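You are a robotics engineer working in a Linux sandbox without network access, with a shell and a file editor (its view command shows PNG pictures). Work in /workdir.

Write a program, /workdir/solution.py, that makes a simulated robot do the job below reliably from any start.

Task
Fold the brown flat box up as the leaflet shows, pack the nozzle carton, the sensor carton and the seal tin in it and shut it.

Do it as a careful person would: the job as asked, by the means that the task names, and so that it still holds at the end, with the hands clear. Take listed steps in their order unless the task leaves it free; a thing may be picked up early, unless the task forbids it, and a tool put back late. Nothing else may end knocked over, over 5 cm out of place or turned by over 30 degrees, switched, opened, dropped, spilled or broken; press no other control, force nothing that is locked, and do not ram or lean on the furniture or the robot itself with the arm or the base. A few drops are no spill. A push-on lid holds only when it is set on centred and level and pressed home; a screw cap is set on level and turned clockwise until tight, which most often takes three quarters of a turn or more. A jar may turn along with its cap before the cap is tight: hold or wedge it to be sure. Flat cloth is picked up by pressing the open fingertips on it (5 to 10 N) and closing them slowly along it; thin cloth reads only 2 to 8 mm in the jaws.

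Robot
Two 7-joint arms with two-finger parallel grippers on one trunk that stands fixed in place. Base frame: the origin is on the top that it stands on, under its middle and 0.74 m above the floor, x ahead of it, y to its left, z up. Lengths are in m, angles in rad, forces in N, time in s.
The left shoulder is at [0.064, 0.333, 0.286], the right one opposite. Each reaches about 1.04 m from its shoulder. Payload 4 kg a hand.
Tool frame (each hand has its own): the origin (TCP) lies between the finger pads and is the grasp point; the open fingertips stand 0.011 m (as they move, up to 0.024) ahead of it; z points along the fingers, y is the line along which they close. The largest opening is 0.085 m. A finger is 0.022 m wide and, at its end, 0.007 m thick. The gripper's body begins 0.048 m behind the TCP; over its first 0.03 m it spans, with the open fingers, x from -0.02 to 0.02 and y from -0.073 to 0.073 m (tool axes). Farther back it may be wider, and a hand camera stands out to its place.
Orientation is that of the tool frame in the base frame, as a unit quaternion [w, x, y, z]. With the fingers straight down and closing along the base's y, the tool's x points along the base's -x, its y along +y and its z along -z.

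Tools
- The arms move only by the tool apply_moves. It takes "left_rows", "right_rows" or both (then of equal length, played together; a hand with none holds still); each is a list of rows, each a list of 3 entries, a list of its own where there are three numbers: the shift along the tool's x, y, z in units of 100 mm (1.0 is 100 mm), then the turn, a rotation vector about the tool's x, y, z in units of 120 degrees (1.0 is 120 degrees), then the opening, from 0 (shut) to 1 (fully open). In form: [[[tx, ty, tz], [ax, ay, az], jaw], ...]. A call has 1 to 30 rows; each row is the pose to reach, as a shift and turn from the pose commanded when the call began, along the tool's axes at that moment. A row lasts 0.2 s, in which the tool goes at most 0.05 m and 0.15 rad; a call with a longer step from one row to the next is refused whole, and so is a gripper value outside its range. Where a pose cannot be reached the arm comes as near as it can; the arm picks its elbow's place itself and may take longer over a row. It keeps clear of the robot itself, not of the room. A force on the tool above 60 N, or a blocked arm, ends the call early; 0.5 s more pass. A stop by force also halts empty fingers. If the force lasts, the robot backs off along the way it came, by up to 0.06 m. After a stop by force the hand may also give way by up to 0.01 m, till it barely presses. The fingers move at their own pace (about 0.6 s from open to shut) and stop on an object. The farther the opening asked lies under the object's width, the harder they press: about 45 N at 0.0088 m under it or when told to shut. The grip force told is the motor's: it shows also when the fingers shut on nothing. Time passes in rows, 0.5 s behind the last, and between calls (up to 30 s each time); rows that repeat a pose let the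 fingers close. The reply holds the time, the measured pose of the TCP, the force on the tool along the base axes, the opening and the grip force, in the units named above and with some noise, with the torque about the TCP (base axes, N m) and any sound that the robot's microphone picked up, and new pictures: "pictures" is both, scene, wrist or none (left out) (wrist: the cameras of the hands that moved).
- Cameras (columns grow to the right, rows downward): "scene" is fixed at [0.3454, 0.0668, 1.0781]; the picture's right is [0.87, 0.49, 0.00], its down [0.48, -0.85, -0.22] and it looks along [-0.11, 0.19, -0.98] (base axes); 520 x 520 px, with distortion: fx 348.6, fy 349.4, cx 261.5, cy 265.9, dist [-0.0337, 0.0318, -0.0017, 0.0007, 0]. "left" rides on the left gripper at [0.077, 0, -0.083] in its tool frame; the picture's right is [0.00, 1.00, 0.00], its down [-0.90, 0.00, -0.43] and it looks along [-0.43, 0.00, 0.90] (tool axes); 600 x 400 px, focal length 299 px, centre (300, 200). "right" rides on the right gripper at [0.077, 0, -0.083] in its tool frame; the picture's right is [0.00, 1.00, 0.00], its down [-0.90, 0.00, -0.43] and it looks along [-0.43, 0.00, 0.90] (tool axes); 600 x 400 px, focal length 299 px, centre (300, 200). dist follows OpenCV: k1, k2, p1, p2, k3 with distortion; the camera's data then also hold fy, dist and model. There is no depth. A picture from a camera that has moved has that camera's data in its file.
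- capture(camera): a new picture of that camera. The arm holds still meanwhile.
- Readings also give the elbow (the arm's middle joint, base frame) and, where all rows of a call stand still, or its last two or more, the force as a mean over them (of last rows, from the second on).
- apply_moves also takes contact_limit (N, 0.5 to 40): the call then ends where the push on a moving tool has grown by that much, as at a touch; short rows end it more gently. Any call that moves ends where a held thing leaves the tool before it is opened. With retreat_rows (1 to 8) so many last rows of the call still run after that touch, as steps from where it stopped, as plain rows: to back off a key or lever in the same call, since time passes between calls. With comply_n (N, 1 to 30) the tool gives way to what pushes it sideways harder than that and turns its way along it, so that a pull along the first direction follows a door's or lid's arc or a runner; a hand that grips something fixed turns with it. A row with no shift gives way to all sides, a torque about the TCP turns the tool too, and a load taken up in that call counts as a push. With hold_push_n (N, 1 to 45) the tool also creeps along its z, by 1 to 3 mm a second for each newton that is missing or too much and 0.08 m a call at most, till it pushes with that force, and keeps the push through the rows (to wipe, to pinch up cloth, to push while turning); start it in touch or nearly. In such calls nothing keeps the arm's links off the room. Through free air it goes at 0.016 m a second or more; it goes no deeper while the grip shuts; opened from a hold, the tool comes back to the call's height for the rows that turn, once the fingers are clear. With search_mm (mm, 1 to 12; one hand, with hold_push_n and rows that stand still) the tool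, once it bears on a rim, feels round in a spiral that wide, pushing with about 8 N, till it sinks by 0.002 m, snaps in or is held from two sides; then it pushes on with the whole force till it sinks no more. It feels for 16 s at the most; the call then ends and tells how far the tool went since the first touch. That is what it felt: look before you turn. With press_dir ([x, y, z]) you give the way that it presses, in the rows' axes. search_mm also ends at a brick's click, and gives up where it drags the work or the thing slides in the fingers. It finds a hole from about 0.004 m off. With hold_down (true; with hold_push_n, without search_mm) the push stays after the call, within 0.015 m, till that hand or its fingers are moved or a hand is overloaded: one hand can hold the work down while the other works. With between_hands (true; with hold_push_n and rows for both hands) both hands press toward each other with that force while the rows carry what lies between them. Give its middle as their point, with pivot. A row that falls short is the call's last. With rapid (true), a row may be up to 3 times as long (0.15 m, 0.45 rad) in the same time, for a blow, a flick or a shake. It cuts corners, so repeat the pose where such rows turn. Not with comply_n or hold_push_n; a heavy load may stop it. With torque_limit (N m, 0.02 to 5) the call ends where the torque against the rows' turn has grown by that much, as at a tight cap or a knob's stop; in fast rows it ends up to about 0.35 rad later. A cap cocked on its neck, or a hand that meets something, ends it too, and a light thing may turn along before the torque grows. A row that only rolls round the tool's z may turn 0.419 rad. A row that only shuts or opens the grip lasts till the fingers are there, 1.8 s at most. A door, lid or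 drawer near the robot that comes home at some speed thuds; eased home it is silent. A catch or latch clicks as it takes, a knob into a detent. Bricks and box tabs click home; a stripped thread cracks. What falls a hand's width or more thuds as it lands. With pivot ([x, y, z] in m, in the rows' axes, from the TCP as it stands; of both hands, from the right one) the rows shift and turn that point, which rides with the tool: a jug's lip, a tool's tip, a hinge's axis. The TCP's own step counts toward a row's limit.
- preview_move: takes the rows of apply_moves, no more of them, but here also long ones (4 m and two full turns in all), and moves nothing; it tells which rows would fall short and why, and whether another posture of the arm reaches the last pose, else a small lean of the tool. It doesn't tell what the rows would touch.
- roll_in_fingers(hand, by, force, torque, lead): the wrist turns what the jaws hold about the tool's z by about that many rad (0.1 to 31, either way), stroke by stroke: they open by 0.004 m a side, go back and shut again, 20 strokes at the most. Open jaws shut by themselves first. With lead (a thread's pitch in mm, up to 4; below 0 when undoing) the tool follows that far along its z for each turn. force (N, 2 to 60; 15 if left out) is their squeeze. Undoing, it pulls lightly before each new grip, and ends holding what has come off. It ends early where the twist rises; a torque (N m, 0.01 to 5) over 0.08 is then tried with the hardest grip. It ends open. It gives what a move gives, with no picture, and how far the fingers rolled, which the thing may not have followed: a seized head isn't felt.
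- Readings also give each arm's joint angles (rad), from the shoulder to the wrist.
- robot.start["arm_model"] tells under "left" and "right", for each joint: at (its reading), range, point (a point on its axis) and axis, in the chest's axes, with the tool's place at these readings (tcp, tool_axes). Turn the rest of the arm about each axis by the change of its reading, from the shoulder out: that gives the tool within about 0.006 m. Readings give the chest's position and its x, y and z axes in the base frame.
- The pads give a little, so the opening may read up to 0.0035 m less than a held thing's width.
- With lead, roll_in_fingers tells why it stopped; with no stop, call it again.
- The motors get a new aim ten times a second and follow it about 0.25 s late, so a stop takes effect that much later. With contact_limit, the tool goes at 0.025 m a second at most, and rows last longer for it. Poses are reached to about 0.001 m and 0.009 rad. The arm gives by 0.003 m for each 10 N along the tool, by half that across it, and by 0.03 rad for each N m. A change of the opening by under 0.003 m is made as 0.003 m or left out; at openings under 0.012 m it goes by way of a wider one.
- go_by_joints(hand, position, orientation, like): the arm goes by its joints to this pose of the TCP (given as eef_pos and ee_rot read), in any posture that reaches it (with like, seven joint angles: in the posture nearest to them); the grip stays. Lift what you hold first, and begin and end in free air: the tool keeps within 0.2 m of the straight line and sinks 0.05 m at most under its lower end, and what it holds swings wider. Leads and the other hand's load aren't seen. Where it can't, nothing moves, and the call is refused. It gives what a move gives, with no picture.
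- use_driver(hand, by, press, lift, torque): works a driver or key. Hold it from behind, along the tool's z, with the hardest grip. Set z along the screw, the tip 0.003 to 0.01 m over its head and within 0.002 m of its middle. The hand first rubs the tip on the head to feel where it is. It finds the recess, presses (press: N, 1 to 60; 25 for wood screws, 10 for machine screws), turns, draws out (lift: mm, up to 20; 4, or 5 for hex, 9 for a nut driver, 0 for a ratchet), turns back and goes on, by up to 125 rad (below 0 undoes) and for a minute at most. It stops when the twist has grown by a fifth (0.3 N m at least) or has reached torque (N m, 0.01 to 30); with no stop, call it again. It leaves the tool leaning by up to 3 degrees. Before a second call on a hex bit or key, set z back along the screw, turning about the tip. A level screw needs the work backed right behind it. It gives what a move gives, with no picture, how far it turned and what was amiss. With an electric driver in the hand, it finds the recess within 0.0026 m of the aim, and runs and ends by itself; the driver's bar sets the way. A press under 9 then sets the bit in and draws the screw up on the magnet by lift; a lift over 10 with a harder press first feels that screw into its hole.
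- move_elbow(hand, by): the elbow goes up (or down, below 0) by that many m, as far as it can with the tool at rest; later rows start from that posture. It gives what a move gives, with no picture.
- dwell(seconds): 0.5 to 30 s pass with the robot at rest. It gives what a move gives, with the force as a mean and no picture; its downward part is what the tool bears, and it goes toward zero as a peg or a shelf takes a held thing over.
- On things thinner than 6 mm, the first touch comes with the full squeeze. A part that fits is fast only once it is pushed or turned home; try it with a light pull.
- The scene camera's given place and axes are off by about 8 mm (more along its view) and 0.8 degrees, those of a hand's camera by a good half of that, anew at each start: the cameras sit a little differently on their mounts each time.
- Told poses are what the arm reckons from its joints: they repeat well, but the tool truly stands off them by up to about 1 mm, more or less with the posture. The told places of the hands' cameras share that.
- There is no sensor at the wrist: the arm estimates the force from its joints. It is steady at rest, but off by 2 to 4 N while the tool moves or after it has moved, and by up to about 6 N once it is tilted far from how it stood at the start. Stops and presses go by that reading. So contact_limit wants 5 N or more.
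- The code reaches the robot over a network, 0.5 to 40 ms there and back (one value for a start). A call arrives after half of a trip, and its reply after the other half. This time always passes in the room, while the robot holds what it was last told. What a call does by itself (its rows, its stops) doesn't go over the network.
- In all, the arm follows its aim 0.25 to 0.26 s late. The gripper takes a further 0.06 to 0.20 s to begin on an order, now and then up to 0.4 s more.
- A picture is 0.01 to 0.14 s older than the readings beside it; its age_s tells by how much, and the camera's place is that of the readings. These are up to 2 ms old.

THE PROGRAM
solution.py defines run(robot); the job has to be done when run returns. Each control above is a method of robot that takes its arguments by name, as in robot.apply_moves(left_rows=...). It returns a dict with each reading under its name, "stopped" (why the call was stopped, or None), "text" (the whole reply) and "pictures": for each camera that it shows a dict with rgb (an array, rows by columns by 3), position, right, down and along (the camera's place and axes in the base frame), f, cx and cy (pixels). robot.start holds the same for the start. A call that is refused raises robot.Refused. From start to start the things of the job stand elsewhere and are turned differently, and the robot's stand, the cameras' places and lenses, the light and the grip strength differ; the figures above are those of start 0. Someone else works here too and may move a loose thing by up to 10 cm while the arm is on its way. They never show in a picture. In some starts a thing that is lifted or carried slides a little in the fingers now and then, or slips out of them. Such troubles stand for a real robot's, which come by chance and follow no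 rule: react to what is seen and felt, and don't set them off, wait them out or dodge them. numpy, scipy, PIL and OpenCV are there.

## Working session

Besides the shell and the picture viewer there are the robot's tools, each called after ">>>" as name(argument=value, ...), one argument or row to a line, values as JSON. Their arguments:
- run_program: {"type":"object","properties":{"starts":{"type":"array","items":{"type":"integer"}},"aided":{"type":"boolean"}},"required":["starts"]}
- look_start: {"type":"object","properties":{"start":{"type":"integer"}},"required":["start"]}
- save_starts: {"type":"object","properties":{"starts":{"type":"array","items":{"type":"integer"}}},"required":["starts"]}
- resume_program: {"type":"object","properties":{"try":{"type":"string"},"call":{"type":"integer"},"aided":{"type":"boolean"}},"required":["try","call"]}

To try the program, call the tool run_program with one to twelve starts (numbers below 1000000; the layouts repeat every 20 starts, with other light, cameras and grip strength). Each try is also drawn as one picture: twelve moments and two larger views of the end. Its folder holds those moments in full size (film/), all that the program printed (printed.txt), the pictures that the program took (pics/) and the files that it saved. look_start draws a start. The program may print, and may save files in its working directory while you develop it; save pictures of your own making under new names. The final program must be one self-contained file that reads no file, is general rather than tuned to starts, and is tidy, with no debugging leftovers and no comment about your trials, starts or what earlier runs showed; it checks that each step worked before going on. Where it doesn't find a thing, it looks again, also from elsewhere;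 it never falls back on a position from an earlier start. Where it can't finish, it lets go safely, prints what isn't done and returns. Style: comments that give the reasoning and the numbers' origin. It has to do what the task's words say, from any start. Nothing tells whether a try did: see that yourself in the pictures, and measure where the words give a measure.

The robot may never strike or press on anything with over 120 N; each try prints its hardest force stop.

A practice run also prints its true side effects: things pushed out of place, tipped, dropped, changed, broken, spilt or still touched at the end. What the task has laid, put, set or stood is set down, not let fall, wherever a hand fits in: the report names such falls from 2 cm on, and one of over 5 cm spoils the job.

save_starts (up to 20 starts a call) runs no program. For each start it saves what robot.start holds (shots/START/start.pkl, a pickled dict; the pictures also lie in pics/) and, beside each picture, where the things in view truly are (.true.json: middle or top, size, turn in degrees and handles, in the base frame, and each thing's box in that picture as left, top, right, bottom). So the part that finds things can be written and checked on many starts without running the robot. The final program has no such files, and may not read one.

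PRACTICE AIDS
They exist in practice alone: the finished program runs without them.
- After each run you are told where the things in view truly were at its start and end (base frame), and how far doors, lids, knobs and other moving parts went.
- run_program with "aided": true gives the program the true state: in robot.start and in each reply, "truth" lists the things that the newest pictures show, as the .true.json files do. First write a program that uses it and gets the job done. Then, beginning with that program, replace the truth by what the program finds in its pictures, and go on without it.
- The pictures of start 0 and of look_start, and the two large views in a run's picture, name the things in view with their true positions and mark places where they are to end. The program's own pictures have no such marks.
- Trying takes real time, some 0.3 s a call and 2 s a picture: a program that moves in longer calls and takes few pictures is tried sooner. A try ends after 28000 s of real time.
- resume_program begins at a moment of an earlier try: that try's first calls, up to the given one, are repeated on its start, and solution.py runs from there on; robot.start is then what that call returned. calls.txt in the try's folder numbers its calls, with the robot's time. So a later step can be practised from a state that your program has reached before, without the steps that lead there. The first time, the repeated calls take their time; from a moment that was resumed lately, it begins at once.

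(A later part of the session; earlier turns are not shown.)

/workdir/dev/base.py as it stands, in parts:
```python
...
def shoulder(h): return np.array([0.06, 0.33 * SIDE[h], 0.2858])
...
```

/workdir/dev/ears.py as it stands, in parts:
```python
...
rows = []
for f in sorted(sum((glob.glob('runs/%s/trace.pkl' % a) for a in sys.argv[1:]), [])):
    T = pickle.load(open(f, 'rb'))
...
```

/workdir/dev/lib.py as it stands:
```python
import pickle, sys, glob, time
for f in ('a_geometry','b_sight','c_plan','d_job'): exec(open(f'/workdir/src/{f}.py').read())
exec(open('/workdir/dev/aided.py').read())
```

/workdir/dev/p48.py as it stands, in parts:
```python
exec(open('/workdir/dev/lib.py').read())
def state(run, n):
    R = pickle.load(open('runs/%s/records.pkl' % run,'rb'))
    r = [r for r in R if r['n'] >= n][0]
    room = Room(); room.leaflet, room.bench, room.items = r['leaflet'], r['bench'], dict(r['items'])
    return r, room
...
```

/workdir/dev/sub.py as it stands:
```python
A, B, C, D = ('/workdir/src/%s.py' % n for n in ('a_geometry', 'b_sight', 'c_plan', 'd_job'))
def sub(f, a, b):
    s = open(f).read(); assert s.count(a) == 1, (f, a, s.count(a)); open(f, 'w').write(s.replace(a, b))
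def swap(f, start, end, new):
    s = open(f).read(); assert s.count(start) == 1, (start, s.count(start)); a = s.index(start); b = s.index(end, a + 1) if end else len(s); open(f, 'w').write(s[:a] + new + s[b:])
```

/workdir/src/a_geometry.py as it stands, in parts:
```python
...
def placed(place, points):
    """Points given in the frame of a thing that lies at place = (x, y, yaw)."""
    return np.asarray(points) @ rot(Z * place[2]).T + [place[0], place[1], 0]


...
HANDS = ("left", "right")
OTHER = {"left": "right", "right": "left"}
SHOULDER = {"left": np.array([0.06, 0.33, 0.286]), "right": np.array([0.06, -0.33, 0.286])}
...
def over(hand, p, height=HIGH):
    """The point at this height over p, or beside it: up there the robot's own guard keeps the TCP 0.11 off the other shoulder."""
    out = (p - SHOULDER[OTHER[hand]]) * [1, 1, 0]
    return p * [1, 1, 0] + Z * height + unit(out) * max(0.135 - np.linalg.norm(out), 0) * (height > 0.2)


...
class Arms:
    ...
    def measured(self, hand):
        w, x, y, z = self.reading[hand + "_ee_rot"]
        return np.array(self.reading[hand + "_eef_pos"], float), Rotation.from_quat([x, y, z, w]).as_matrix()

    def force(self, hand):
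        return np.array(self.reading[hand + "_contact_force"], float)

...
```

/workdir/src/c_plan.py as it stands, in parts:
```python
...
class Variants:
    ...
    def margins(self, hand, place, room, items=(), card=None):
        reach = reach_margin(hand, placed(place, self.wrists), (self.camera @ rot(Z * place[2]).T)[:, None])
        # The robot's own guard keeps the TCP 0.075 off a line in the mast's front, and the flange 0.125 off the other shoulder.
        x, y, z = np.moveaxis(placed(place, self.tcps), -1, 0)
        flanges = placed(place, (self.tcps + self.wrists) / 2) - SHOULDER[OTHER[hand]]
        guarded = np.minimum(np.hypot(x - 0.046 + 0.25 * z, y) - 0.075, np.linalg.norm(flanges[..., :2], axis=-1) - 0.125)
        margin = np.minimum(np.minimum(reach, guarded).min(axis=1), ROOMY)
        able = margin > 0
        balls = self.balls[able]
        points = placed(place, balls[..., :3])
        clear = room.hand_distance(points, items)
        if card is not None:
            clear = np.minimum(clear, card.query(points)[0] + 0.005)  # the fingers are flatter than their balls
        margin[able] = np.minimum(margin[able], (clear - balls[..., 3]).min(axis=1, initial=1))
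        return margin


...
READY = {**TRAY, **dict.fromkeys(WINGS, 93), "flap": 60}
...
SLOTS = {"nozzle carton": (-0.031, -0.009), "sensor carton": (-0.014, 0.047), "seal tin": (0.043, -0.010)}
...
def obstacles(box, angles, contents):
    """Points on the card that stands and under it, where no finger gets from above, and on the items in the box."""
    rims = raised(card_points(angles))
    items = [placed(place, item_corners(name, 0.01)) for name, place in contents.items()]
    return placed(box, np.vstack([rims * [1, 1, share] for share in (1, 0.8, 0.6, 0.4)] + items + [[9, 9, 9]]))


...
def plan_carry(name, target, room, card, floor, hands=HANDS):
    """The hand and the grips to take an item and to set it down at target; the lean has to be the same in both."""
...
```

```bash
cd /workdir; cat > /tmp/a.py <<'E'
exec(open('/workdir/dev/lib.py').read())
def dump(run, a, b):
    T=pickle.load(open('runs/%s/trace.pkl' % run,'rb'))
    for t in T:
        if a <= t['n'] <= b and t['k'] != 'capture':
            s = '%d %s' % (t['n'], t['k'][:5])
            for h in HANDS:
                w, x, y, z = t[h + '_ee_rot']; R = Rotation.from_quat([x, y, z, w]).as_matrix()
                s += ' | %s%s %s z%s x%s F%s e%s' % (h[0], len(t['kw'].get(h + '_rows', [])) or '', (np.array(t[h+'_eef_pos'])*1000).round().astype(int), R[:,2].round(1), R[:2,0].round(1), np.round(t[h+'_contact_force']).astype(int), (np.array(t[h+'_elbow'])*100).round().astype(int))
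            print(re.sub(r'\s+', ' ', s).replace('[ ', '['), (t['stopped'] or '')[:60])
    print(t['place'])
dump('077_start45', 133, 141); dump('077_start45', 164, 167); dump('077_start45', 188, 194); dump('077_start52', 552, 558)
R = pickle.load(open('runs/077_start45/records.pkl','rb')); r = [r for r in R if r['n'] > 136][0]; print(r['leaflet'], r['place'], r['items'])
E
python /tmp/a.py; grep -n -B1 -A2 "#557" runs/077_start52/printed.txt
```

```text
133 apply | l1 [231 137 23] z[-0.2 -0.1 -1. ] x[0.8 0.5] F[-1 0 30] e[27 23 63] | r [359 -245 320] z[0. -0. -1.] x[0.7 -0.7] F[0 -2 1] e[7 -33 71] 
134 apply | l [231 137 23] z[-0.2 -0.1 -1. ] x[0.8 0.5] F[-1 0 30] e[27 23 63] | r10 [270 -121 319] z[0.1 0. -1. ] x[0.9 0.5] F[-1 -1 3] e[5 -36 71] 
135 apply | l [231 137 23] z[-0.2 -0.1 -1. ] x[0.8 0.5] F[-1 0 29] e[27 23 63] | r10 [168 17 320] z[0.1 0.1 -1. ] x[-0.2 1. ] F[-1 -3 2] e[7 -31 71] 
136 apply | l [231 137 23] z[-0.2 -0.1 -1. ] x[0.8 0.5] F[-1 0 30] e[27 23 63] | r10 [58 155 320] z[0. 0.2 -1. ] x[-1. 0.2] F[-2 -2 0] e[8 -20 69] 
138 apply | l [231 137 23] z[-0.2 -0.1 -1. ] x[0.8 0.5] F[-1 0 30] e[27 23 63] | r10 [59 154 33] z[0. 0.2 -1. ] x[-1. 0.2] F[0 -2 2] e[7 -6 61] 
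139 apply | l [231 137 23] z[-0.2 -0.1 -1. ] x[0.8 0.5] F[-1 0 30] e[27 23 63] | r8 [66 152 24] z[0. 0.2 -1. ] x[-1. 0.2] F[-13 -1 7] e[8 -5 60] 
140 apply | l [231 137 24] z[-0.2 -0.1 -1. ] x[0.8 0.5] F[0 1 5] e[27 23 63] | r2 [68 152 24] z[0. 0.2 -1. ] x[-1. 0.2] F[0 -2 3] e[8 -5 60] stopped in row 2 (left hand): the force on the tool passed i
141 apply | l [232 137 24] z[-0.2 -0.1 -1. ] x[0.8 0.5] F[0 2 5] e[27 23 63] | r1 [67 153 26] z[0. 0.2 -1. ] x[-1. 0.2] F[0 -1 5] e[8 -6 60] 
[ 0.1705 -0.0511  3.2555]
164 apply | l [244 161 23] z[-0.2 -0.1 -1. ] x[0.8 0.5] F[-2 0 27] e[28 25 64] | r8 [78 180 24] z[0. 0.2 -1. ] x[-1. 0.2] F[-10 1 6] e[9 -4 59] 
165 apply | l [246 161 23] z[-0.2 -0.1 -1. ] x[0.8 0.5] F[1 1 26] e[28 25 64] | r2 [81 179 24] z[0. 0.2 -1. ] x[-1. 0.2] F[-14 1 5] e[10 -4 59] 
166 apply | l [248 161 22] z[-0.2 -0.1 -1. ] x[0.8 0.5] F[4 2 22] e[28 25 64] | r2 [85 178 24] z[0. 0.2 -1. ] x[-1. 0.2] F[-15 0 7] e[10 -5 59] 
167 apply | l [250 160 23] z[-0.2 -0.1 -1. ] x[0.8 0.5] F[0 0 5] e[28 25 64] | r2 [87 177 24] z[0. 0.2 -1. ] x[-1. 0.2] F[0 -2 3] e[10 -5 59] stopped in row 2 (left hand): the force on the tool passed i
[ 0.1705 -0.0511  3.2555]
188 apply | l [262 148 22] z[-0.2 0.1 -1. ] x[0.9 -0.2] F[-3 2 24] e[27 20 63] | r5 [81 174 320] z[0.1 0.3 -0.9] x[-1. 0.2] F[-3 -3 1] e[6 -23 69] 
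190 apply | l [262 148 22] z[-0.2 0.1 -1. ] x[0.9 -0.2] F[-3 2 24] e[27 20 63] | r10 [82 174 33] z[0.1 0.3 -0.9] x[-1. 0.2] F[-1 -2 2] e[4 -6 61] 
191 apply | l [263 148 22] z[-0.2 0. -1. ] x[0.9 -0.2] F[-2 2 23] e[27 20 63] | r8 [91 172 24] z[0.1 0.3 -0.9] x[-1. 0.2] F[-11 1 6] e[6 -5 60] 
192 apply | l [266 147 22] z[-0.2 0. -1. ] x[1. -0.2] F[3 0 23] e[27 20 63] | r2 [94 171 24] z[0.1 0.3 -0.9] x[-1. 0.2] F[-13 1 6] e[6 -5 60] 
193 apply | l [268 146 21] z[-0.2 0. -1. ] x[1. -0.2] F[5 -1 20] e[27 20 63] | r2 [98 171 24] z[0.1 0.3 -0.9] x[-1. 0.2] F[-15 1 6] e[7 -6 60] 
194 apply | l [268 146 21] z[-0.2 0. -1. ] x[1. -0.2] F[6 -1 20] e[27 20 63] | r2 [99 170 24] z[0.1 0.3 -0.9] x[-1. 0.2] F[-18 2 5] e[7 -6 60] 
[ 0.1705 -0.0511  3.2555]
552 apply | l [238 584 320] z[-0. -0. -1.] x[0.1 1. ] F[0 -2 0] e[6 34 71] | r1 [36 -620 26] z[0.1 -0. -1. ] x[1. -0.1] F[0 -1 1] e[0 -55 64] 
553 apply | l [238 584 320] z[0. -0. -1.] x[0.1 1. ] F[0 -2 0] e[6 34 71] | r6 [36 -620 200] z[0.1 -0. -1. ] x[1. -0.1] F[-1 1 -1] e[5 -38 70] 
554 apply | l [238 585 320] z[0. -0. -1.] x[0.1 1. ] F[0 -2 0] e[6 34 71] | r14 [343 -223 201] z[0. 0.1 -1. ] x[0.3 0.9] F[1 0 -1] e[12 -35 70] 
555 apply | l [238 584 320] z[0. -0. -1.] x[0.1 1. ] F[0 -2 0] e[6 34 71] | r14 [126 74 200] z[0. 0.1 -1. ] x[-0. 1.] F[-1 -1 0] e[17 -21 67] 
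556 move_ | l [238 584 320] z[-0. -0. -1.] x[0.1 1. ] F[-1 -2 0] e[6 34 71] | r [126 74 200] z[0. 0.1 -1. ] x[-0. 1.] F[1 0 -1] e[14 -21 68] 
557 apply | l [238 585 320] z[0. -0. -1.] x[0.1 1. ] F[-1 -2 0] e[6 34 71] | r14 [177 266 200] z[0.1 0.1 -1. ] x[0.6 0.8] F[-1 2 -1] e[14 -6 60] 
558 apply | l [238 584 320] z[-0. -0. -1.] x[0.1 1. ] F[-1 -2 0] e[6 34 71] | r15 [122 63 200] z[0. 0.1 -1. ] x[-0.1 1. ] F[-1 1 -1] e[14 -22 68] 
[ 0.2151 -0.0492  3.1461]
[ 0.3383  0.0321 -0.3132] [0.2155 0.1506 2.8976] {'nozzle carton': array([0.32  , 0.46  , 0.4636]), 'sensor carton': array([ 0.1802, -0.2358,  0.1571]), 'seal tin': array([0.1661, 0.4995, 0.    ])}
20-#542 SENS(r4) 
21:   !! #557 right hand : row 13 (row 13: the arm would meet the other arm; short by 0.005 m and 
22-Looking again: the right hand did not reach its pose.
23-#571 SEAL(r3) 
```

```bash
cd /workdir; cat > /tmp/e.py <<'E'
exec(open('/workdir/dev/sub.py').read())
sub(C, '''        # The robot's own guard keeps the TCP 0.075 off a line in the mast's front, and the flange 0.125 off the other shoulder.
        x, y, z = np.moveaxis(placed(place, self.tcps), -1, 0)
        flanges = placed(place, (self.tcps + self.wrists) / 2) - SHOULDER[OTHER[hand]]
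        guarded = np.minimum(np.hypot(x - 0.046 + 0.25 * z, y) - 0.075, np.linalg.norm(flanges[..., :2], axis=-1) - 0.125)
''', '''        # The robot's own guard keeps the TCP 0.075 off a line in the mast's front, and flange and wrist 0.13 off the other arm.
        x, y, z = np.moveaxis(placed(place, self.tcps), -1, 0)
        links = placed(place, [(self.tcps + self.wrists) / 2, self.wrists]) - SHOULDER[OTHER[hand]]
        off_other = np.linalg.norm(links[..., :2], axis=-1).min(axis=0)
        guarded = np.minimum(np.hypot(x - 0.046 + 0.25 * z, y) - 0.075, off_other - 0.13)
''')
sub(A, "max(0.135 - np.linalg.norm(out), 0)", "max(0.14 - np.linalg.norm(out), 0)")
E
python /tmp/e.py; cat >> dev/p48.py <<'E'
r, room = state('077_start51', 620); place = r['place']
c = plan_carry(name, np.array([*placed(place, [*SLOTS[name], 0])[:2], place[2]]), room, obstacles(place, READY, {}), partial(floor_at, place, READY)); print(c.score, c.choice)
E
python dev/p48.py | tail -15; sed -n 1,345p src/b_sight.py
```

```text
[ 0.0492 -0.2265  2.6704]
   left -4 z [-0.25 -0.43 -0.87] gap 0.0 [(29, -262, 11), (51, -223, 20)]
077_start40 ['nozz 15', 'sens 6', 'seal 11'] ['NOZZ(l15)', 'SENS(l6)', 'SEAL(l11)']
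077_start41 ['nozz 9', 'sens 6', 'seal 15'] ['NOZZ(r11)', 'SENS(r6)', 'SEAL(l15)']
077_start42 ['nozz 2', 'sens -1', 'seal 15'] ['NOZZ(r2)', 'SENS(l-1)', 'SEAL(l15)']
077_start43 ['nozz 12', 'sens 2', 'seal 15'] ['SENS(r4)', 'SENS(r4)', 'SEAL(r15)']
077_start45 ['nozz 12', 'sens 1', 'seal -2'] ['NOZZ(l12)', 'SENS(l1)', 'SEAL(l-2)']
077_start48 ['nozz -6'] ['NOZZ(l-1)', 'NOZZ(l-1)', 'NOZZ(r-1)']
077_start50 ['nozz 12', 'sens 6', 'seal 10'] ['NOZZ(r12)', 'SENS(r6)', 'SEAL(r10)']
077_start51 [] []
077_start52 ['nozz -1000', 'sens 4', 'seal 1'] ['SENS(r4)', 'SEAL(r3)', 'SEAL(r1)']
077_start53 ['nozz 15', 'sens 6', 'seal 15'] ['NOZZ(l15)', 'SENS(l6)', 'SEAL(l15)']
077_start55 ['nozz 15', 'sens 6', 'seal 15'] ['NOZZ(l15)', 'SENS(l6)', 'SEAL(r15)']
077_start56 ['nozz -3', 'sens 4', 'seal 11'] ['NOZZ(r-3)', 'SENS(r4)', 'SEAL(r11)']
-8.376673400461304e-07 ('nozzle carton', 'left', 17)


# ---------------------------------------------------------------------------------------------
# Sight. Each camera has its own colour cast, so colours are told against the bench's blue, by
# two ratios that shade leaves alone: "warm" is log(red / blue), "green" is green against both.
# Against the bench, card is 0.94 warm, anything white or grey about 0.5, the tin 0.55 green.
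# ---------------------------------------------------------------------------------------------

def sample(image, uv):
    image = image.astype(np.uint8) if image.dtype == bool else image
    flat = np.asarray(uv, np.float32).reshape(-1, 2)
    padded = np.resize(flat, (-(-len(flat) // 1000), 1000, 2))  # remap takes fewer than 32767 rows
    return cv2.remap(image, padded, None, cv2.INTER_LINEAR, borderMode=cv2.BORDER_REPLICATE).ravel()[:len(flat)].reshape(uv.shape[:-1])


class Camera:
    def __init__(self):
        self.mount = np.zeros(6)  # its turn and shift from the told place, in its own axes
        self.blue = np.zeros(2)  # the bench's warm and green


def ring(x, y, z, radius):
    return np.array([x, y, z]) + radius * np.array([heading(a) for a in rad(range(0, 360, 15))])


ROBOT_PARTS = [np.vstack([ring(0.06, y, 0, 0.05), ring(0.06, y, 0.2, 0.056), ring(0.06, y, 0.33, 0.07)]) for y in (0.33, -0.33)]
ROBOT_PARTS += [np.vstack([ring(0, 0, 0, 0.05), ring(0.02, 0, 0.085, 0.04), ring(-0.06, 0, 0.06, 0.03)]),
                np.vstack([ring(0.02, 0, 0.08, 0.022), ring(-0.06, 0, 0.38, 0.022)])]


BALL = unit([corner for corner in product((-1, 0, 1), repeat=3) if any(corner)]) * 1.1
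LEAFLET = np.array([[depth, across, z] for depth, z in ((0, 0), (0.193, 0), (0.138, 0.265)) for across in (-0.215, 0.215)])


class View:
    """A picture of a hand's camera, taken with the fingers this far open."""

    def __init__(self, picture, camera, gap, room):
        self.camera, self.room = camera, room
        self.axes = np.column_stack([picture[name] for name in ("right", "down", "along")])
        self.position = np.array(picture["position"])
        self.focal, self.centre = picture["f"], np.array([picture["cx"], picture["cy"]])
        red, green, blue = cv2.split(np.log(cv2.GaussianBlur(picture["rgb"].astype(np.float32), (0, 0), 0.7) + 4))
        self.ratios, self.light = (red - blue, green - (red + blue) / 2), (red + green + blue) / 3
        self.clear = np.zeros(self.light.shape, np.uint8)
        top, half = round(226 + 220 * gap), int(1180 * gap)  # the fingers fill the lower corners
        self.clear[3:top, 3:-3] = self.clear[top:385, 300 - half:300 + half] = 1
        for part in ROBOT_PARTS:
            self.fill(self.clear, part, 0)

    @property
    def eye(self):
        return self.position + self.axes @ self.camera.mount[3:]

    def project(self, points):
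        local = (points - self.eye) @ (self.axes @ rot(self.camera.mount[:3]))
        return self.centre + self.focal * local[..., :2] / np.maximum(local[..., 2:], 0.01)

    def on_level(self, uv, height):
        axes = self.axes @ rot(self.camera.mount[:3])
        rays = (uv - self.centre) / self.focal @ axes[:, :2].T + axes[:, 2]
        return self.eye + rays * (height - self.eye[2]) / np.minimum(rays[..., 2:], -0.01)

    def fill(self, image, points, value):
        """Paints the convex body with these corners, as far as it lies in front of the camera."""
        depth = (points - self.eye) @ self.axes[:, 2] - 0.02
        front, behind = points[depth > 0], points[depth <= 0]
        share = depth[depth > 0, None] / np.subtract.outer(depth[depth > 0], depth[depth <= 0])
        corners = np.vstack([front, *(front[:, None] + share[..., None] * (behind - front[:, None]))])
        if len(corners):
            cv2.fillConvexPoly(image, cv2.convexHull(np.round(self.project(corners) * 8).astype(np.int32)), value, shift=3)

    def hide(self, balls):
        for *middle, radius in balls[(balls[:, :3] - self.eye) @ self.axes[:, 2] > balls[:, 3] + 0.01]:
            self.fill(self.clear, middle + radius * BALL, 0)

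    def shows(self, uv):
        return sample(self.clear, uv) > 0

    @cached_property
    def warm(self):
        return self.ratios[0] - np.float32(self.camera.blue[0])

    @cached_property
    def green(self):
        return self.ratios[1] - np.float32(self.camera.blue[1])

    @cached_property
    def bench(self):
        return (np.abs(self.warm) < 0.16) & (np.abs(self.green) < 0.1)

    @cached_property
    def card(self):
        return (np.abs(self.warm - 0.92) < 0.22) & (np.abs(self.green - 0.04) < 0.06)

    @cached_property
    def cardness(self):
        """The tables on either side of the bench have the card's colour, so nothing counts there."""
        y = self.on_level(np.indices(self.light.shape)[::-1].transpose(1, 2, 0), 0)[..., 1]
        beside = (y < self.room.bench[2]) | (y > self.room.bench[3])
        return np.select([(self.clear == 0) | beside, self.card, self.bench], [0, 1, -1], -0.3).astype(np.float32)

    @cached_property
    def slopes(self):
        """The products xx, xy and yy of the slopes of light and warmth."""
        x, y = (np.array([cv2.Sobel(image, -1, *order, scale=1 / 8) for image in (self.light, 0.3 * self.warm)])
                for order in ((1, 0), (0, 1)))
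        return [cv2.GaussianBlur((a * b).sum(axis=0), (0, 0), 0.5) for a, b in ((x, x), (x, y), (y, y))]


def grid(x_range, y_range, spacing, height=0.0):
    x, y = np.meshgrid(np.arange(*x_range, spacing), np.arange(*y_range, spacing), indexing="ij")
    return np.dstack([x, y, np.full_like(x, height)])


def learn_blue(camera, views):
    """Round the robot's foot the bench is the bluest thing of any size."""
    points = grid((0, 0.2), (-0.4, 0.4), 0.005).reshape(-1, 3)
    pixels = [(view, view.project(points)) for view in views]
    ratios = np.hstack([[sample(image, uv[view.shows(uv)]) for image in view.ratios] for view, uv in pixels if view.shows(uv).any()])
    camera.blue = np.median(ratios[:, np.abs(ratios[0] - np.percentile(ratios[0], 10)) < 0.15], axis=1)


class BenchPlan:
    """What any of the views shows at each spot of the bench's level. What stands up hides some, but adds no blue."""
    SPACING = 0.004

    def __init__(self, views):
        self.points = grid((-0.5, 0.7), (-0.95, 0.95), self.SPACING)
        self.blue, self.card, self.seen = np.zeros((3, *self.points.shape[:2]), bool)
        for view in views:
            uv = view.project(self.points)
            shown = view.shows(uv)
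            self.blue |= shown & (sample(view.bench, uv) > 0)
            self.card |= shown & (sample(view.card, uv) > 0)
            self.seen |= shown
        solid = cv2.morphologyEx(self.blue.astype(np.uint8), cv2.MORPH_OPEN, np.ones((4, 4), np.uint8))
        xs = self.points[solid.sum(axis=1) * self.SPACING > 0.3, 0, 0]
        ys = self.points[0, solid.sum(axis=0) * self.SPACING > 0.15, 1]
        if len(xs) < 50 or len(ys) < 50:
            raise Snag("the bench is not in view")
        # From beyond the bench's edge its blue side, 0.03 deep, shows too.
        eye = max((view.eye for view in views), key=lambda e: e[0])
        self.edges = xs[0], xs[-1] - max(eye[0] - xs[-1], 0) * 0.03 / eye[2], ys[0], ys[-1]
        x, y = self.points[..., 0], self.points[..., 1]
        self.inside = (x > xs[0]) & (x < xs[-1]) & (y > ys[0]) & (y < ys[-1])

    def cells(self, points):
        return ((points - self.points[0, 0]) / self.SPACING)[..., 1::-1]

    def match(self, field, points, weights, yaws):
        """The place at which the field, summed over these weighted points, is greatest, and that sum."""
        coarse = cv2.blur(field.astype(np.float32), (3, 3))[::3, ::3]
        half = int(np.linalg.norm(points, axis=1).max() / self.SPACING / 3) + 1
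        best = -np.inf, None
        for yaw in yaws:
            kernel = np.zeros((2 * half + 1,) * 2, np.float32)
            np.add.at(kernel, tuple(np.round(placed((0, 0, yaw), points)[:, :2].T / self.SPACING / 3).astype(int) + half), weights)
            score = cv2.filter2D(coarse, -1, kernel, borderType=cv2.BORDER_CONSTANT)
            if score.max() > best[0]:
                i, j = np.unravel_index(score.argmax(), score.shape)
                best = score.max(), np.array([*self.points[3 * i, 3 * j, :2], yaw])
        fine = cv2.GaussianBlur(field.astype(np.float32), (0, 0), 1.0)
        steps = np.vstack([np.zeros(3), np.diag([0.008, 0.008, 0.04])])
        fit = minimize(lambda place: -sample(fine, self.cells(placed(place, points))) @ weights, best[1],
                       method="Nelder-Mead", options={"initial_simplex": best[1] + steps, "xatol": 0.0003})
        return fit.x, -fit.fun

    def blank(self):
        points = grid((-0.15, 0.15), (-0.204, 0.34), 0.005).reshape(-1, 3)
        on_card = within_blank(points)
        field = self.inside * ((self.card & ~self.blue) * 1.0 - self.blue)
        place, score = self.match(field, points, np.where(on_card, 1, -1) / len(points), rad(np.arange(0, 360, 4)))
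        if score < 0.5:
            raise Snag("the flat box is not in view")
        return place

    def leaflet(self, box):
        """Its front edge lies on the bench, with bare bench or the blank before it, and the bench never shows behind."""
        points = grid((-0.04, 0.1), (-0.25, 0.25), 0.004).reshape(-1, 3) + [0.002, 0.002, 0]
        covered = (points[:, 0] > 0) & (np.abs(points[:, 1]) < 0.21)
        free = self.blue | within_blank(unplaced(box, self.points))
        field = self.inside * self.seen * np.where(free, -1.0, 1.0)
        weights = np.where(covered, 0.5 / covered.sum(), -0.5 / (~covered).sum())
        weights[covered & (points[:, 0] > 0.03)] *= 0.5
        yaws = rad(np.add.outer([0, 180], np.arange(-36, 37, 4)).ravel())
        place, score = self.match(field, points, weights, yaws)
        return place if score > 0.4 else (2, 0, 0)


def _panel_map():
    numbers = np.full((600, 600), -1, np.int8)  # in mm
    for number, panel in enumerate(PANELS.values()):
        cv2.fillPoly(numbers, [np.round(panel.outline[:, :2] * 1000 + 250).astype(np.int32)], number)
    return numbers


PANEL_MAP = _panel_map()
EDGES = {name: along_outline(panel.outline, 0.005) for name, panel in PANELS.items()}


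def panel_at(points):
    """The number of the flat blank's panel at each point, or -1."""
    cells = np.clip(points[..., :2] * 1000 + 250.5, 0, 599).astype(int)
    return PANEL_MAP[cells[..., 1], cells[..., 0]]


def within_blank(points):
    return panel_at(points) >= 0


def _cut_edges():
    """Points on the cut edges, on the card's two faces by turns; the edge's direction there; and its panel's number."""
    parts = []
    for number, (points, along) in enumerate(EDGES.values()):
        cut = ~within_blank(points + 0.001 * np.cross(along, Z))
        points = points + np.resize([1, -1], (len(points), 1)) * Z * CARD / 2
        parts.append((points[cut], along[cut], np.full(cut.sum(), number)))
    return [np.concatenate(part) for part in zip(*parts)]


CUT, CUT_ALONG, CUT_PANEL = _cut_edges()
SLABS = np.array([[corner + Z * face * CARD / 2 for corner in np.resize(panel.outline, (12, 3)) for face in (1, -1)]
                  for panel in PANELS.values()])


class Model:
    """The box as it would stand at this place with these folds."""

    def __init__(self, place, angles):
        R, t = (np.array(part) for part in zip(*panel_frames(angles).values()))
        self.R, self.t = rot(Z * place[2]) @ R, placed(place, t)
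        self.slabs = SLABS @ self.R.transpose(0, 2, 1) + self.t[:, None]
        # No card goes through the bench, and the front wall springs back unless the inner wall hooks it.
        self.possible = self.slabs[..., 2].min() > -0.004 and (angles.get("front", 0) <= 75 or rolled(angles))

    def mask(self, view, taller_than=0.0):
        mask = np.zeros(view.light.shape, np.uint8)
        for corners in np.round(view.project(self.slabs[self.slabs[..., 2].max(axis=1) > taller_than]) * 8).astype(np.int32):
            cv2.fillConvexPoly(mask, cv2.convexHull(corners), 1, shift=3)
        return mask

    def overlap(self, view):
        """The pixels of card that it covers, less those of bench."""
        mask = self.mask(view)
        return cv2.mean(view.cardness, mask)[0] * cv2.countNonZero(mask)

    def misfit(self, views):
        """The share of it where the bench shows instead."""
        masks = [(self.mask(view) & view.clear) > 0 for view in views]
        return sum(view.bench[mask].sum() for view, mask in zip(views, masks)) / (sum(mask.sum() for mask in masks) + 1)

    def edge_evidence(self, view):
        """The log odds, summed over the pixels of the cut edges in sight, that there is an edge.

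        Across one, the log of the light changes by about 0.1 a pixel; on plain card by 0.015."""
        points, along = (np.einsum("nij,nj->ni", self.R[CUT_PANEL], v) for v in (CUT, CUT_ALONG))
        points += self.t[CUT_PANEL]
        start, end = (points - self.t[:, None]) @ self.R, (view.eye - self.t)[:, None] @ self.R
        share = (CARD / 2 - start[..., 2]) / (end[..., 2] - start[..., 2])
        behind = (share > 0) & (share < 1) & (panel_at(start + share[..., None] * (end - start)) == np.arange(len(PANELS))[:, None])
        uv = view.project(points)
        way = view.project(points + 0.005 * along) - uv
        (dx, dy), (xx, xy, yy) = unit(way).T, (sample(image, uv) for image in view.slopes)
        odds = np.clip(0.9 * np.log((xx * dy ** 2 - 2 * xy * dx * dy + yy * dx ** 2 + 1e-6) / 0.045 ** 2), -2, 2.5)
        return (odds * np.linalg.norm(way, axis=1)) @ (view.shows(uv) & ~behind.any(axis=0))

    def likeness(self, views):
        return sum(0.35 * self.overlap(view) + self.edge_evidence(view) for view in views) if self.possible else -np.inf


def silhouette(view, place, angles, reach):
    """Pairs points of the card's outline (box frame) with where card truly meets bench, within reach pixels."""
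    parts = [(EDGES[name][0] @ R.T + t, EDGES[name][1] @ R.T, np.tile(R[:, 2], (len(EDGES[name][0]), 1)))
             for name, (R, t) in panel_frames(angles).items()]
    points, along, normal = (np.vstack(part) for part in zip(*parts))

    def shift(way):
        return view.project(placed(place, points + 0.001 * way)) - uv

    uv = view.project(placed(place, points))
    out = unit(shift(along))[:, ::-1] * [1, -1]
    out *= np.sign((out * shift(np.cross(along, normal))).sum(axis=1, keepdims=True))
    points = points + normal * CARD / 2 * np.sign((out * shift(normal)).sum(axis=1, keepdims=True))
    uv = view.project(placed(place, points))
    mask = Model(place, angles).mask(view)
    outer = view.shows(uv) & (sample(mask, uv[:, None] + out[:, None] * np.array([[2], [5]])).sum(axis=1) == 0)
    points, uv, out = points[outer], uv[outer], out[outer]
    if not len(points):
        return points, uv, out
    offsets = np.arange(-reach - 2, reach + 2.1, 0.5)
    warm = sample(view.warm, uv[:, None] + out[:, None] * offsets[:, None]) - 0.47
    crossing = (warm[:, 4:-5] > 0) & (warm[:, 5:-4] <= 0) & (warm[:, :-9] > 0.2) & (warm[:, 9:] < -0.27)
    first = np.where(crossing, np.abs(offsets[4:-5]), 99).argmin(axis=1) + 4
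    found = crossing.any(axis=1)
    before, after = (warm[np.flatnonzero(found), first[found] + i] for i in (0, 1))
    offset = offsets[first[found]] + 0.5 * before / (before - after)
    return points[found], uv[found] + out[found] * offset[:, None], out[found]


def fit_place(views, place, angles, cameras=(), reaches=(10, 5, 3)):
    """Refines the box's place, and the mounts of these cameras with it."""
    def misses(values):
        for i, camera in enumerate(cameras):
            camera.mount = values[3 + 6 * i:9 + 6 * i]
        gaps = [((view.project(placed(values[:3], points)) - uv) * out).sum(axis=1) for view, (points, uv, out) in zip(views, pairs)]
        # A mount is off by about 0.008 rad and 0.004 m; the place keeps to the guess where nothing shows.
        return np.concatenate(gaps + [values[3:] / np.tile([0.016] * 3 + [0.008] * 3, len(cameras)), (values[:3] - place) * 5])

    values = np.concatenate([place] + [camera.mount for camera in cameras])
    for reach in reaches:
        pairs = [silhouette(view, values[:3], angles, reach) for view in views]
        values = least_squares(misses, values, loss="cauchy", f_scale=reach / 5, x_scale=0.01).x
    return values[:3]


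def measure_fold(views, place, angles, name, doubt):
    """The panel's likeliest fold; another than the present one has to look better by the doubt."""
    def worth(fold):
        return Model(place, {**angles, name: fold}).likeness(views) - doubt * (fold != angles[name])

    low, high = (-60, 140) if "ear" in name else (0, 75) if name in ROLLED else (0, 115)
    best = max([angles[name], *range(low, high + 1, 5)], key=worth)
    return float(max(best + np.array([0, -1, 1, -2, 2]), key=worth))


def measure_box(views, place, guesses, moving, loose):
    """Where the box lies and how it is folded. The moving panels may stand anyhow; the loose ones may have been knocked.

    The overlap draws the model onto the box from as far as 0.1 m; the edges then tell the folds to about 2 degrees."""
    fits = []
    for guess in guesses:
        at, angles = place, dict(guess)
        for _ in range(4):
            before = at, dict(angles)
            for name in moving:
                angles[name] = measure_fold(views, at, angles, name, 5)
            at = minimize(lambda p: -sum(Model(p, angles).overlap(view) for view in views), at, method="Nelder-Mead",
                          options={"initial_simplex": at + np.vstack([np.zeros(3), np.diag([0.01, 0.01, 0.06])]),
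                                   "xatol": 0.002, "fatol": 50}).x
            at = fit_place(views, at, angles)
            if apart(at, before[0]) < 0.002 and all(abs(angles[name] - before[1][name]) < 4 for name in moving):
                break
        fits.append((Model(at, angles).likeness(views), at, angles))
    _, place, angles = max(fits, key=lambda fit: fit[0])
```

```bash
cd /workdir; sed -n 66,230p src/c_plan.py; awk 'length>130{print FILENAME":"FNR": "$0}' src/*.py
```

```text
def flap_strokes(name, length, spots, until, flat):
    """Takes a panel's edge well up the finger, bends it to until, and follows it back so that it doesn't flick."""
    over = list(np.linspace(90, until, 8))
    track = (lift_track(length) if flat else [(length + 0.006, 0.07, 0.045)]) + [(length + 0.006, 0.003, 0.012)]
    track += [(length * np.cos(a) + CARD / 2, length * (np.sin(a) - 0.27), 0.007) for a in rad([20, 35, 50, 65, 78])]
    track += face_track(0.73 * length, over) + [(0, 0, INSIST)] + face_track(0.73 * length, over[-2::-2] + [80])
    track += [(track[-1][0] + 0.01, 0.07, 0.015)]
    if name in SIDES:
        # A crease sticks anywhere within 7 degrees of its rest. A side that leans in would drive
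        # its ears' tips into the base, so the finger goes over it and leaves it leaning out a little.
        inside = -2 * PAD - 0.012
        track += [(inside, 0.065, 0.02), (inside, 0.036, 0.015), (inside + 0.014, 0.036, 0.004), (inside, 0.036, 0.008),
                  (inside, 0.07, 0.02)]
    track += [(track[0][0], 0.07, 0.03)]
    return pushes(PANELS[name].crease, PANELS[name].outward, spots, track)


def front_strokes(side):
    """A push on the far edge would buckle the creases beyond the front wall, so they are lifted by a side edge."""
    strokes = pushes(-Y * 0.170, side * X, [0], edge_track(0.0816, 0.008))
    for ways, _, _ in strokes:
        start, at_edge = ways[0][0], ways[-1][0]
        ways += [(at_edge + 0.092 * np.array([0, 1 - np.cos(a), np.sin(a)]), 0.0, 0.0075)
                 for a in rad([4, 12, 21, 30, 39, 49, 58, 49, 39, 30])]
        ways += [(ways[-1][0] + side * X * 0.02, 0.0, 0.008), (start, 0.0, 0.03)]
    return strokes


def on_face(angles, name, radius):
    """The y and z of a point on a panel's outer face, that far from its crease."""
    R, t = panel_frames(angles)[name]
    return (R @ (PANELS[name].crease + PANELS[name].outward * radius - Z * CARD / 2) + t)[1:]


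def jaw_strokes(spots, track, leans=(0, 10, -10, 20, -20)):
    """The fingers close along the box's y; the track gives (middle of the jaws, height of their ends, opening, step)."""
    strokes = []
    for spot, camera, lean in product(spots, (X, -X), leans):
        R = downward(camera, lean)
        ways = [(np.array([spot, y, z + PAD * abs(R[2, 0])]) - tip(gap) * R[:, 2], gap, step) for y, z, gap, step in track]
        strokes.append(Stroke(ways, R, 0.0003 * abs(lean) + 0.03 * abs(spot)))
    return strokes


def wall_point(state, radius):
    return on_face(dict(zip(("front", "top", "inner"), state)), "inner", radius)


def roll_strokes(front, top, inner):
    """The fingers stand the front wall up and lay the inner wall over the ears; then they pinch it home.

    All creases yield at about the same torque. The front wall's has the longest lever and folds
    first, as long as the fingers rise faster than the far edge; then the wall top's, till it lies
    on the ears; then the inner wall's. A lone finger curls when its back is pushed, so they stay shut till then."""
    top, inner = max(top, 7), max(inner, 6)
    states = [(f, top, inner) for f in np.linspace(front - 12, 90, 9)]
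    states += [(90, bend - max(inner, 12), max(inner, 12)) for bend in (30, 50, 66, 82) if bend > top + inner]
    track = []
    for state in states:
        y, z = wall_point(state, np.interp(sum(state), [120, 180], [0.033, 0.039]))
        if sum(state) < 90:
            y, z = wall_point(state, WALL) - [0, 0.016]
        track.append((y - FINGER, z, 0.0, 0.006))
    (y, z, _, _), (pad, level, _, _) = track[0], track[-1]
    track = [(y - 0.005, 0.115, 0.0, 0.045), (y - 0.005, z, 0.0, 0.02)] + track[1:]
    track += [(pad - gap / 2, level, gap, 0.004) for gap in np.arange(0.014, 0.057, 0.007)]
    return jaw_strokes((0, -0.04, 0.04), track + STRADDLE + PINCH_HOME + RELEASE)


def reroll_strokes(front):
    """A wall that has sprung open keeps its inner wall bent over, so the outer pad stands it up from outside."""
    edges = [on_face({"front": fold}, "front", WALL) for fold in np.linspace(front, 90, 7)]
    track = [(y + 0.0375, max(z - 0.008, 0.002), 0.075, 0.006) for y, z in edges]
    (y, z, _, _), (_, level, _, _) = track[0], track[-1]
    track = [(y - 0.015, 0.115, 0.075, 0.045), (y - 0.015, z, 0.075, 0.02)] + track
    track += [(-0.084 + gap / 2, level, gap, 0.004) for gap in (0.068, 0.061, 0.054, 0.047, 0.041, 0.041, 0.041)]
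    return jaw_strokes((0, -0.04, 0.04), track + STRADDLE[2:] + PINCH_HOME + RELEASE)


# Straight down, till the inner wall's edge lies on the pad. The outer finger closes in on the front wall.
STRADDLE = [((pad + outer) / 2, z, pad - outer, 0.005) for pad, outer, z in
            ((-0.043, -0.098, 0.048), (-0.043, -0.090, 0.036), (-0.043, -0.086, 0.022), (-0.044, -0.084, 0.0065))]
# The inner wall's tabs scrape over the base, so the pinch is right beside them.
PINCH_HOME = [(-0.084 + gap / 2, 0.0065, gap, 0.003) for gap in (0.034, 0.028, 0.022, 0.017, 0.012)]
RELEASE = [(-0.0782, 0.0065, 0.03, 0.003)] * 4 + [(-0.0782, 0.11, 0.03, 0.02)]


def ear_stroke(name, R, start):
    """The outer finger walks the ear in; the inner one takes it over and crimps it against the side wall.

    A push high on the ear would tip the side wall in and jam the ear's tip on the card beneath. So
    the first part goes to the flat pad, low down, and not to a finger's back, which bulges higher up."""
    side, outward = SIGN[name[-1]] * X, PANELS[name].outward
    crease = side * 0.0865 + outward * 0.078
    across = R[:, 1] * np.sign(R[:, 1] @ side)
    # The corners of a pad, at the finger's end and level with the wall's upper edge.
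    pad = np.array([x * R[:, 0] - up * R[:, 2] for x, up in product((-PAD, PAD), (0, 0.03))])

    def touching(fold, radius, back):
        """Where a pad's end is when its finger, whose back lies that way, touches the ear's outer face."""
        a = rad(fold)
        ear, face = outward * np.cos(a) - side * np.sin(a), side * np.cos(a) + outward * np.sin(a)
        return crease + radius * ear + (CARD / 2 - (np.vstack([pad, pad + back * FINGER]) @ face).min()) * face

    def way(middle, gap, height):
        lowest = PAD * abs(R[2, 0]) + (gap / 2 + FINGER) * abs(R[2, 1])
        return middle * [1, 1, 0] + Z * max(height, 0.008 + lowest) - tip(gap) * R[:, 2], gap, 0.009

    def by_outer(fold, radius, gap, height=0.0):
        return way(touching(fold, radius, across) - across * gap / 2, gap, height)

    def by_inner(fold, slack, gap=None):
        inner = touching(fold, 0.039, -across)
        gap = gap or max(0.014, (CARD / 2 + slack - (inner - crease) @ side - (pad @ side).min()) / (across @ side))
        return way(inner + across * gap / 2, gap, 0.022)

    ways = [by_outer(fold, 0.042, np.interp(fold, [50, 105], [0.05, 0.032])) for fold in np.linspace(start, 110, 13)]
    # The fingers start up to 0.6 s late, so a pose is repeated where the next move needs them in place.
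    ways += [by_outer(107, 0.029, 0.014, 0.022)] * 4 + [by_inner(85, 0, 0.014)] + [by_inner(85, 0.009)] * 4
    # The outer finger passes the wall's end, and then backs the wall.
    ways += [by_inner(fold, np.interp(fold, [100, 140], [0.009, 0])) for fold in np.linspace(98, 163, 6)]
    ways += [(*ways[-1][:2], REST)] + [by_inner(fold, 0) for fold in np.linspace(150, 88, 6)] + [by_inner(78, 0.005)]
    (first, gap, _), (last, wide, _) = ways[0], ways[-1]
    return [(first + Z * 0.07, gap, 0.04), (first, gap, 0.014), *ways[1:], (last + Z * 0.06, wide, 0.015), (first + Z * 0.07, gap, 0.03)]


def ear_strokes(name, start):
    """Fingers that lean over the ear meet it at its top, and are avoided."""
    faces = unit(np.array([[1, 0.7], [0.2, 1]]) @ [SIGN[name[-1]] * X, PANELS[name].outward])
    strokes = []
    for camera, lean_x, lean_y in product((Y, -Y), (0, 12, -12, 22, -22), (0, 5, -5, 11, -11, 18, -18)):
        R = downward(camera, lean_x, lean_y)
        over = (faces @ R[:, 2]).max()
        if over < 0.22:
            strokes.append(Stroke(ear_stroke(name, R, start), R, 0.0002 * (abs(lean_x) + abs(lean_y)) + 0.06 * max(over + 0.03, 0)))
    return strokes


def back_strokes():
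    """Pushed while it lies flat, the lid would fold instead of the back wall. Drawn up by the flap, it stays straight."""
    def arc(angles, gap, step):
        return [(0.0815 + (REACH + 0.002) * np.cos(a), 0.018 + (REACH + 0.002) * np.sin(a), gap, step) for a in rad(angles)]

    track = [(0.0835 + REACH, 0.08, 0.06, 0.045)] + arc([0], 0.06, 0.015) + arc([0, 0, *range(5, 66, 10)], 0.0, 0.011)
    track += arc([65], 0.0, INSIST) + arc([55, 43, 31], 0.0, 0.014) + arc([31], 0.04, 0.014)
    return jaw_strokes((0, -0.03, 0.03), track + [(track[-1][0], 0.17, 0.04, 0.02)], (0, 12, -12, 22, -22, 30, -30))


def lid_track(angles, step):
    """On the lid's outer face, drawing back from its edge as it comes down, to leave room for the other hand."""
    return [(*on_face({"back": 90, "lid": a}, "lid", np.interp(a, [12, 55], [0.125, 0.08])), step) for a in angles]


# The far edge rests 0.024 up the finger while the back wall rises. At 50 degrees the lid no longer
# shoves the box; at 68 the flap swings free over the wall top; at 83 it is well inside.
SWEEP = [(0.30, 0.14, 0.045), (0.30, 0.036, 0.03)]
SWEEP += [(0.0815 + REACH * np.cos(a), REACH * np.sin(a) - 0.024, 0.011) for a in rad(range(20, 91, 10))]
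LID_STAGES = [SWEEP + lid_track([12, 22, 32, 41, 50], 0.008), lid_track([60, 68], 0.005), lid_track([75, 83], 0.003),
              lid_track([87, 91], 0.003), [(0.0, 0.12, 0.012)]]
TUCK_LEAN = 22  # the other hand leans out this far, clear of the flap's edge
ON_WALL = (-0.077, RIM + 0.006 * np.tan(rad(TUCK_LEAN)))  # its fingers' end rests on the wall's outer edge


def tuck_track():
src/b_sight.py:13:     return cv2.remap(image, padded, None, cv2.INTER_LINEAR, borderMode=cv2.BORDER_REPLICATE).ravel()[:len(flat)].reshape(uv.shape[:-1])
src/b_sight.py:120:     ratios = np.hstack([[sample(image, uv[view.shows(uv)]) for image in view.ratios] for view, uv in pixels if view.shows(uv).any()])
src/b_sight.py:158:             np.add.at(kernel, tuple(np.round(placed((0, 0, yaw), points)[:, :2].T / self.SPACING / 3).astype(int) + half), weights)
src/b_sight.py:261:         behind = (share > 0) & (share < 1) & (panel_at(start + share[..., None] * (end - start)) == np.arange(len(PANELS))[:, None])
src/b_sight.py:306:         gaps = [((view.project(placed(values[:3], points)) - uv) * out).sum(axis=1) for view, (points, uv, out) in zip(views, pairs)]
src/c_plan.py:44:         return [((length - bite) * np.cos(a), (length - bite / 2) * np.sin(a) - 0.002, 0.0055) for a, bite in zip(rad(angles), bites)]
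src/c_plan.py:190:     return [(first + Z * 0.07, gap, 0.04), (first, gap, 0.014), *ways[1:], (last + Z * 0.06, wide, 0.015), (first + Z * 0.07, gap, 0.03)]
src/c_plan.py:201:             strokes.append(Stroke(ear_stroke(name, R, start), R, 0.0002 * (abs(lean_x) + abs(lean_y)) + 0.06 * max(over + 0.03, 0)))
src/c_plan.py:457:             margin = np.minimum.reduce([self.apart[np.ix_(j, k)], forearms, uncrossed, upper_arm, np.minimum(work[j, None], hold[k])])
src/c_plan.py:515:         return Fold(front_strokes(SIGN[name[-1]]), holds(*BASE, np.vstack([card, ears_at([103])]), 5), card, SIGN[name[-1]] * X, 0.125)
src/c_plan.py:549:     return Variants([Stroke(ways[:2] + [(ways[2][0] + Z * (PRESS - 0.004), HOLD_GAP, 0.004)], R, cost) for ways, R, cost in strokes])
src/c_plan.py:665:         worse = np.minimum(*(score.max(axis=0) for score in scores)) - [0.015 * room.failed[name, hand, lean] for lean in GRIP_LEANS]
src/c_plan.py:668:             take, put = (variants.strokes[score[:, lean].argmax() * len(GRIP_LEANS) + lean] for (variants, _), score in zip(ends, scores))
src/c_plan.py:695:     free = np.minimum.reduce([cKDTree(card[:, :2]).query(paths[..., :2])[0], room.hand_distance(paths, others), room.on_bench(paths)])
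src/c_plan.py:696:     worth = np.minimum.accumulate(np.minimum(free, 0.06), axis=1).mean(axis=1) + 0.02 * (np.abs(ways @ up) if up[2] < 0.2 else ways @ up)
src/d_job.py:110:                 near = likeliest_spot(views, [item_field(view, name, box) for view in views], self.room.bench[:2], self.room.bench[2:])
src/d_job.py:389:         plan = plan_push(name, self.room.items[name], middle[2] + ITEM_HEIGHT / 2, self.place[2], self.room, card) if flat else NO_PLAN
src/d_job.py:420:             return plan_carry(name, self.slot(name, place), self.room, obstacles(place, READY, self.packed), partial(floor_at, place, READY))
src/d_job.py:481:         """Sets an item down clear of the box at these places and of the bench it may need later, where it is easy to take again."""
```

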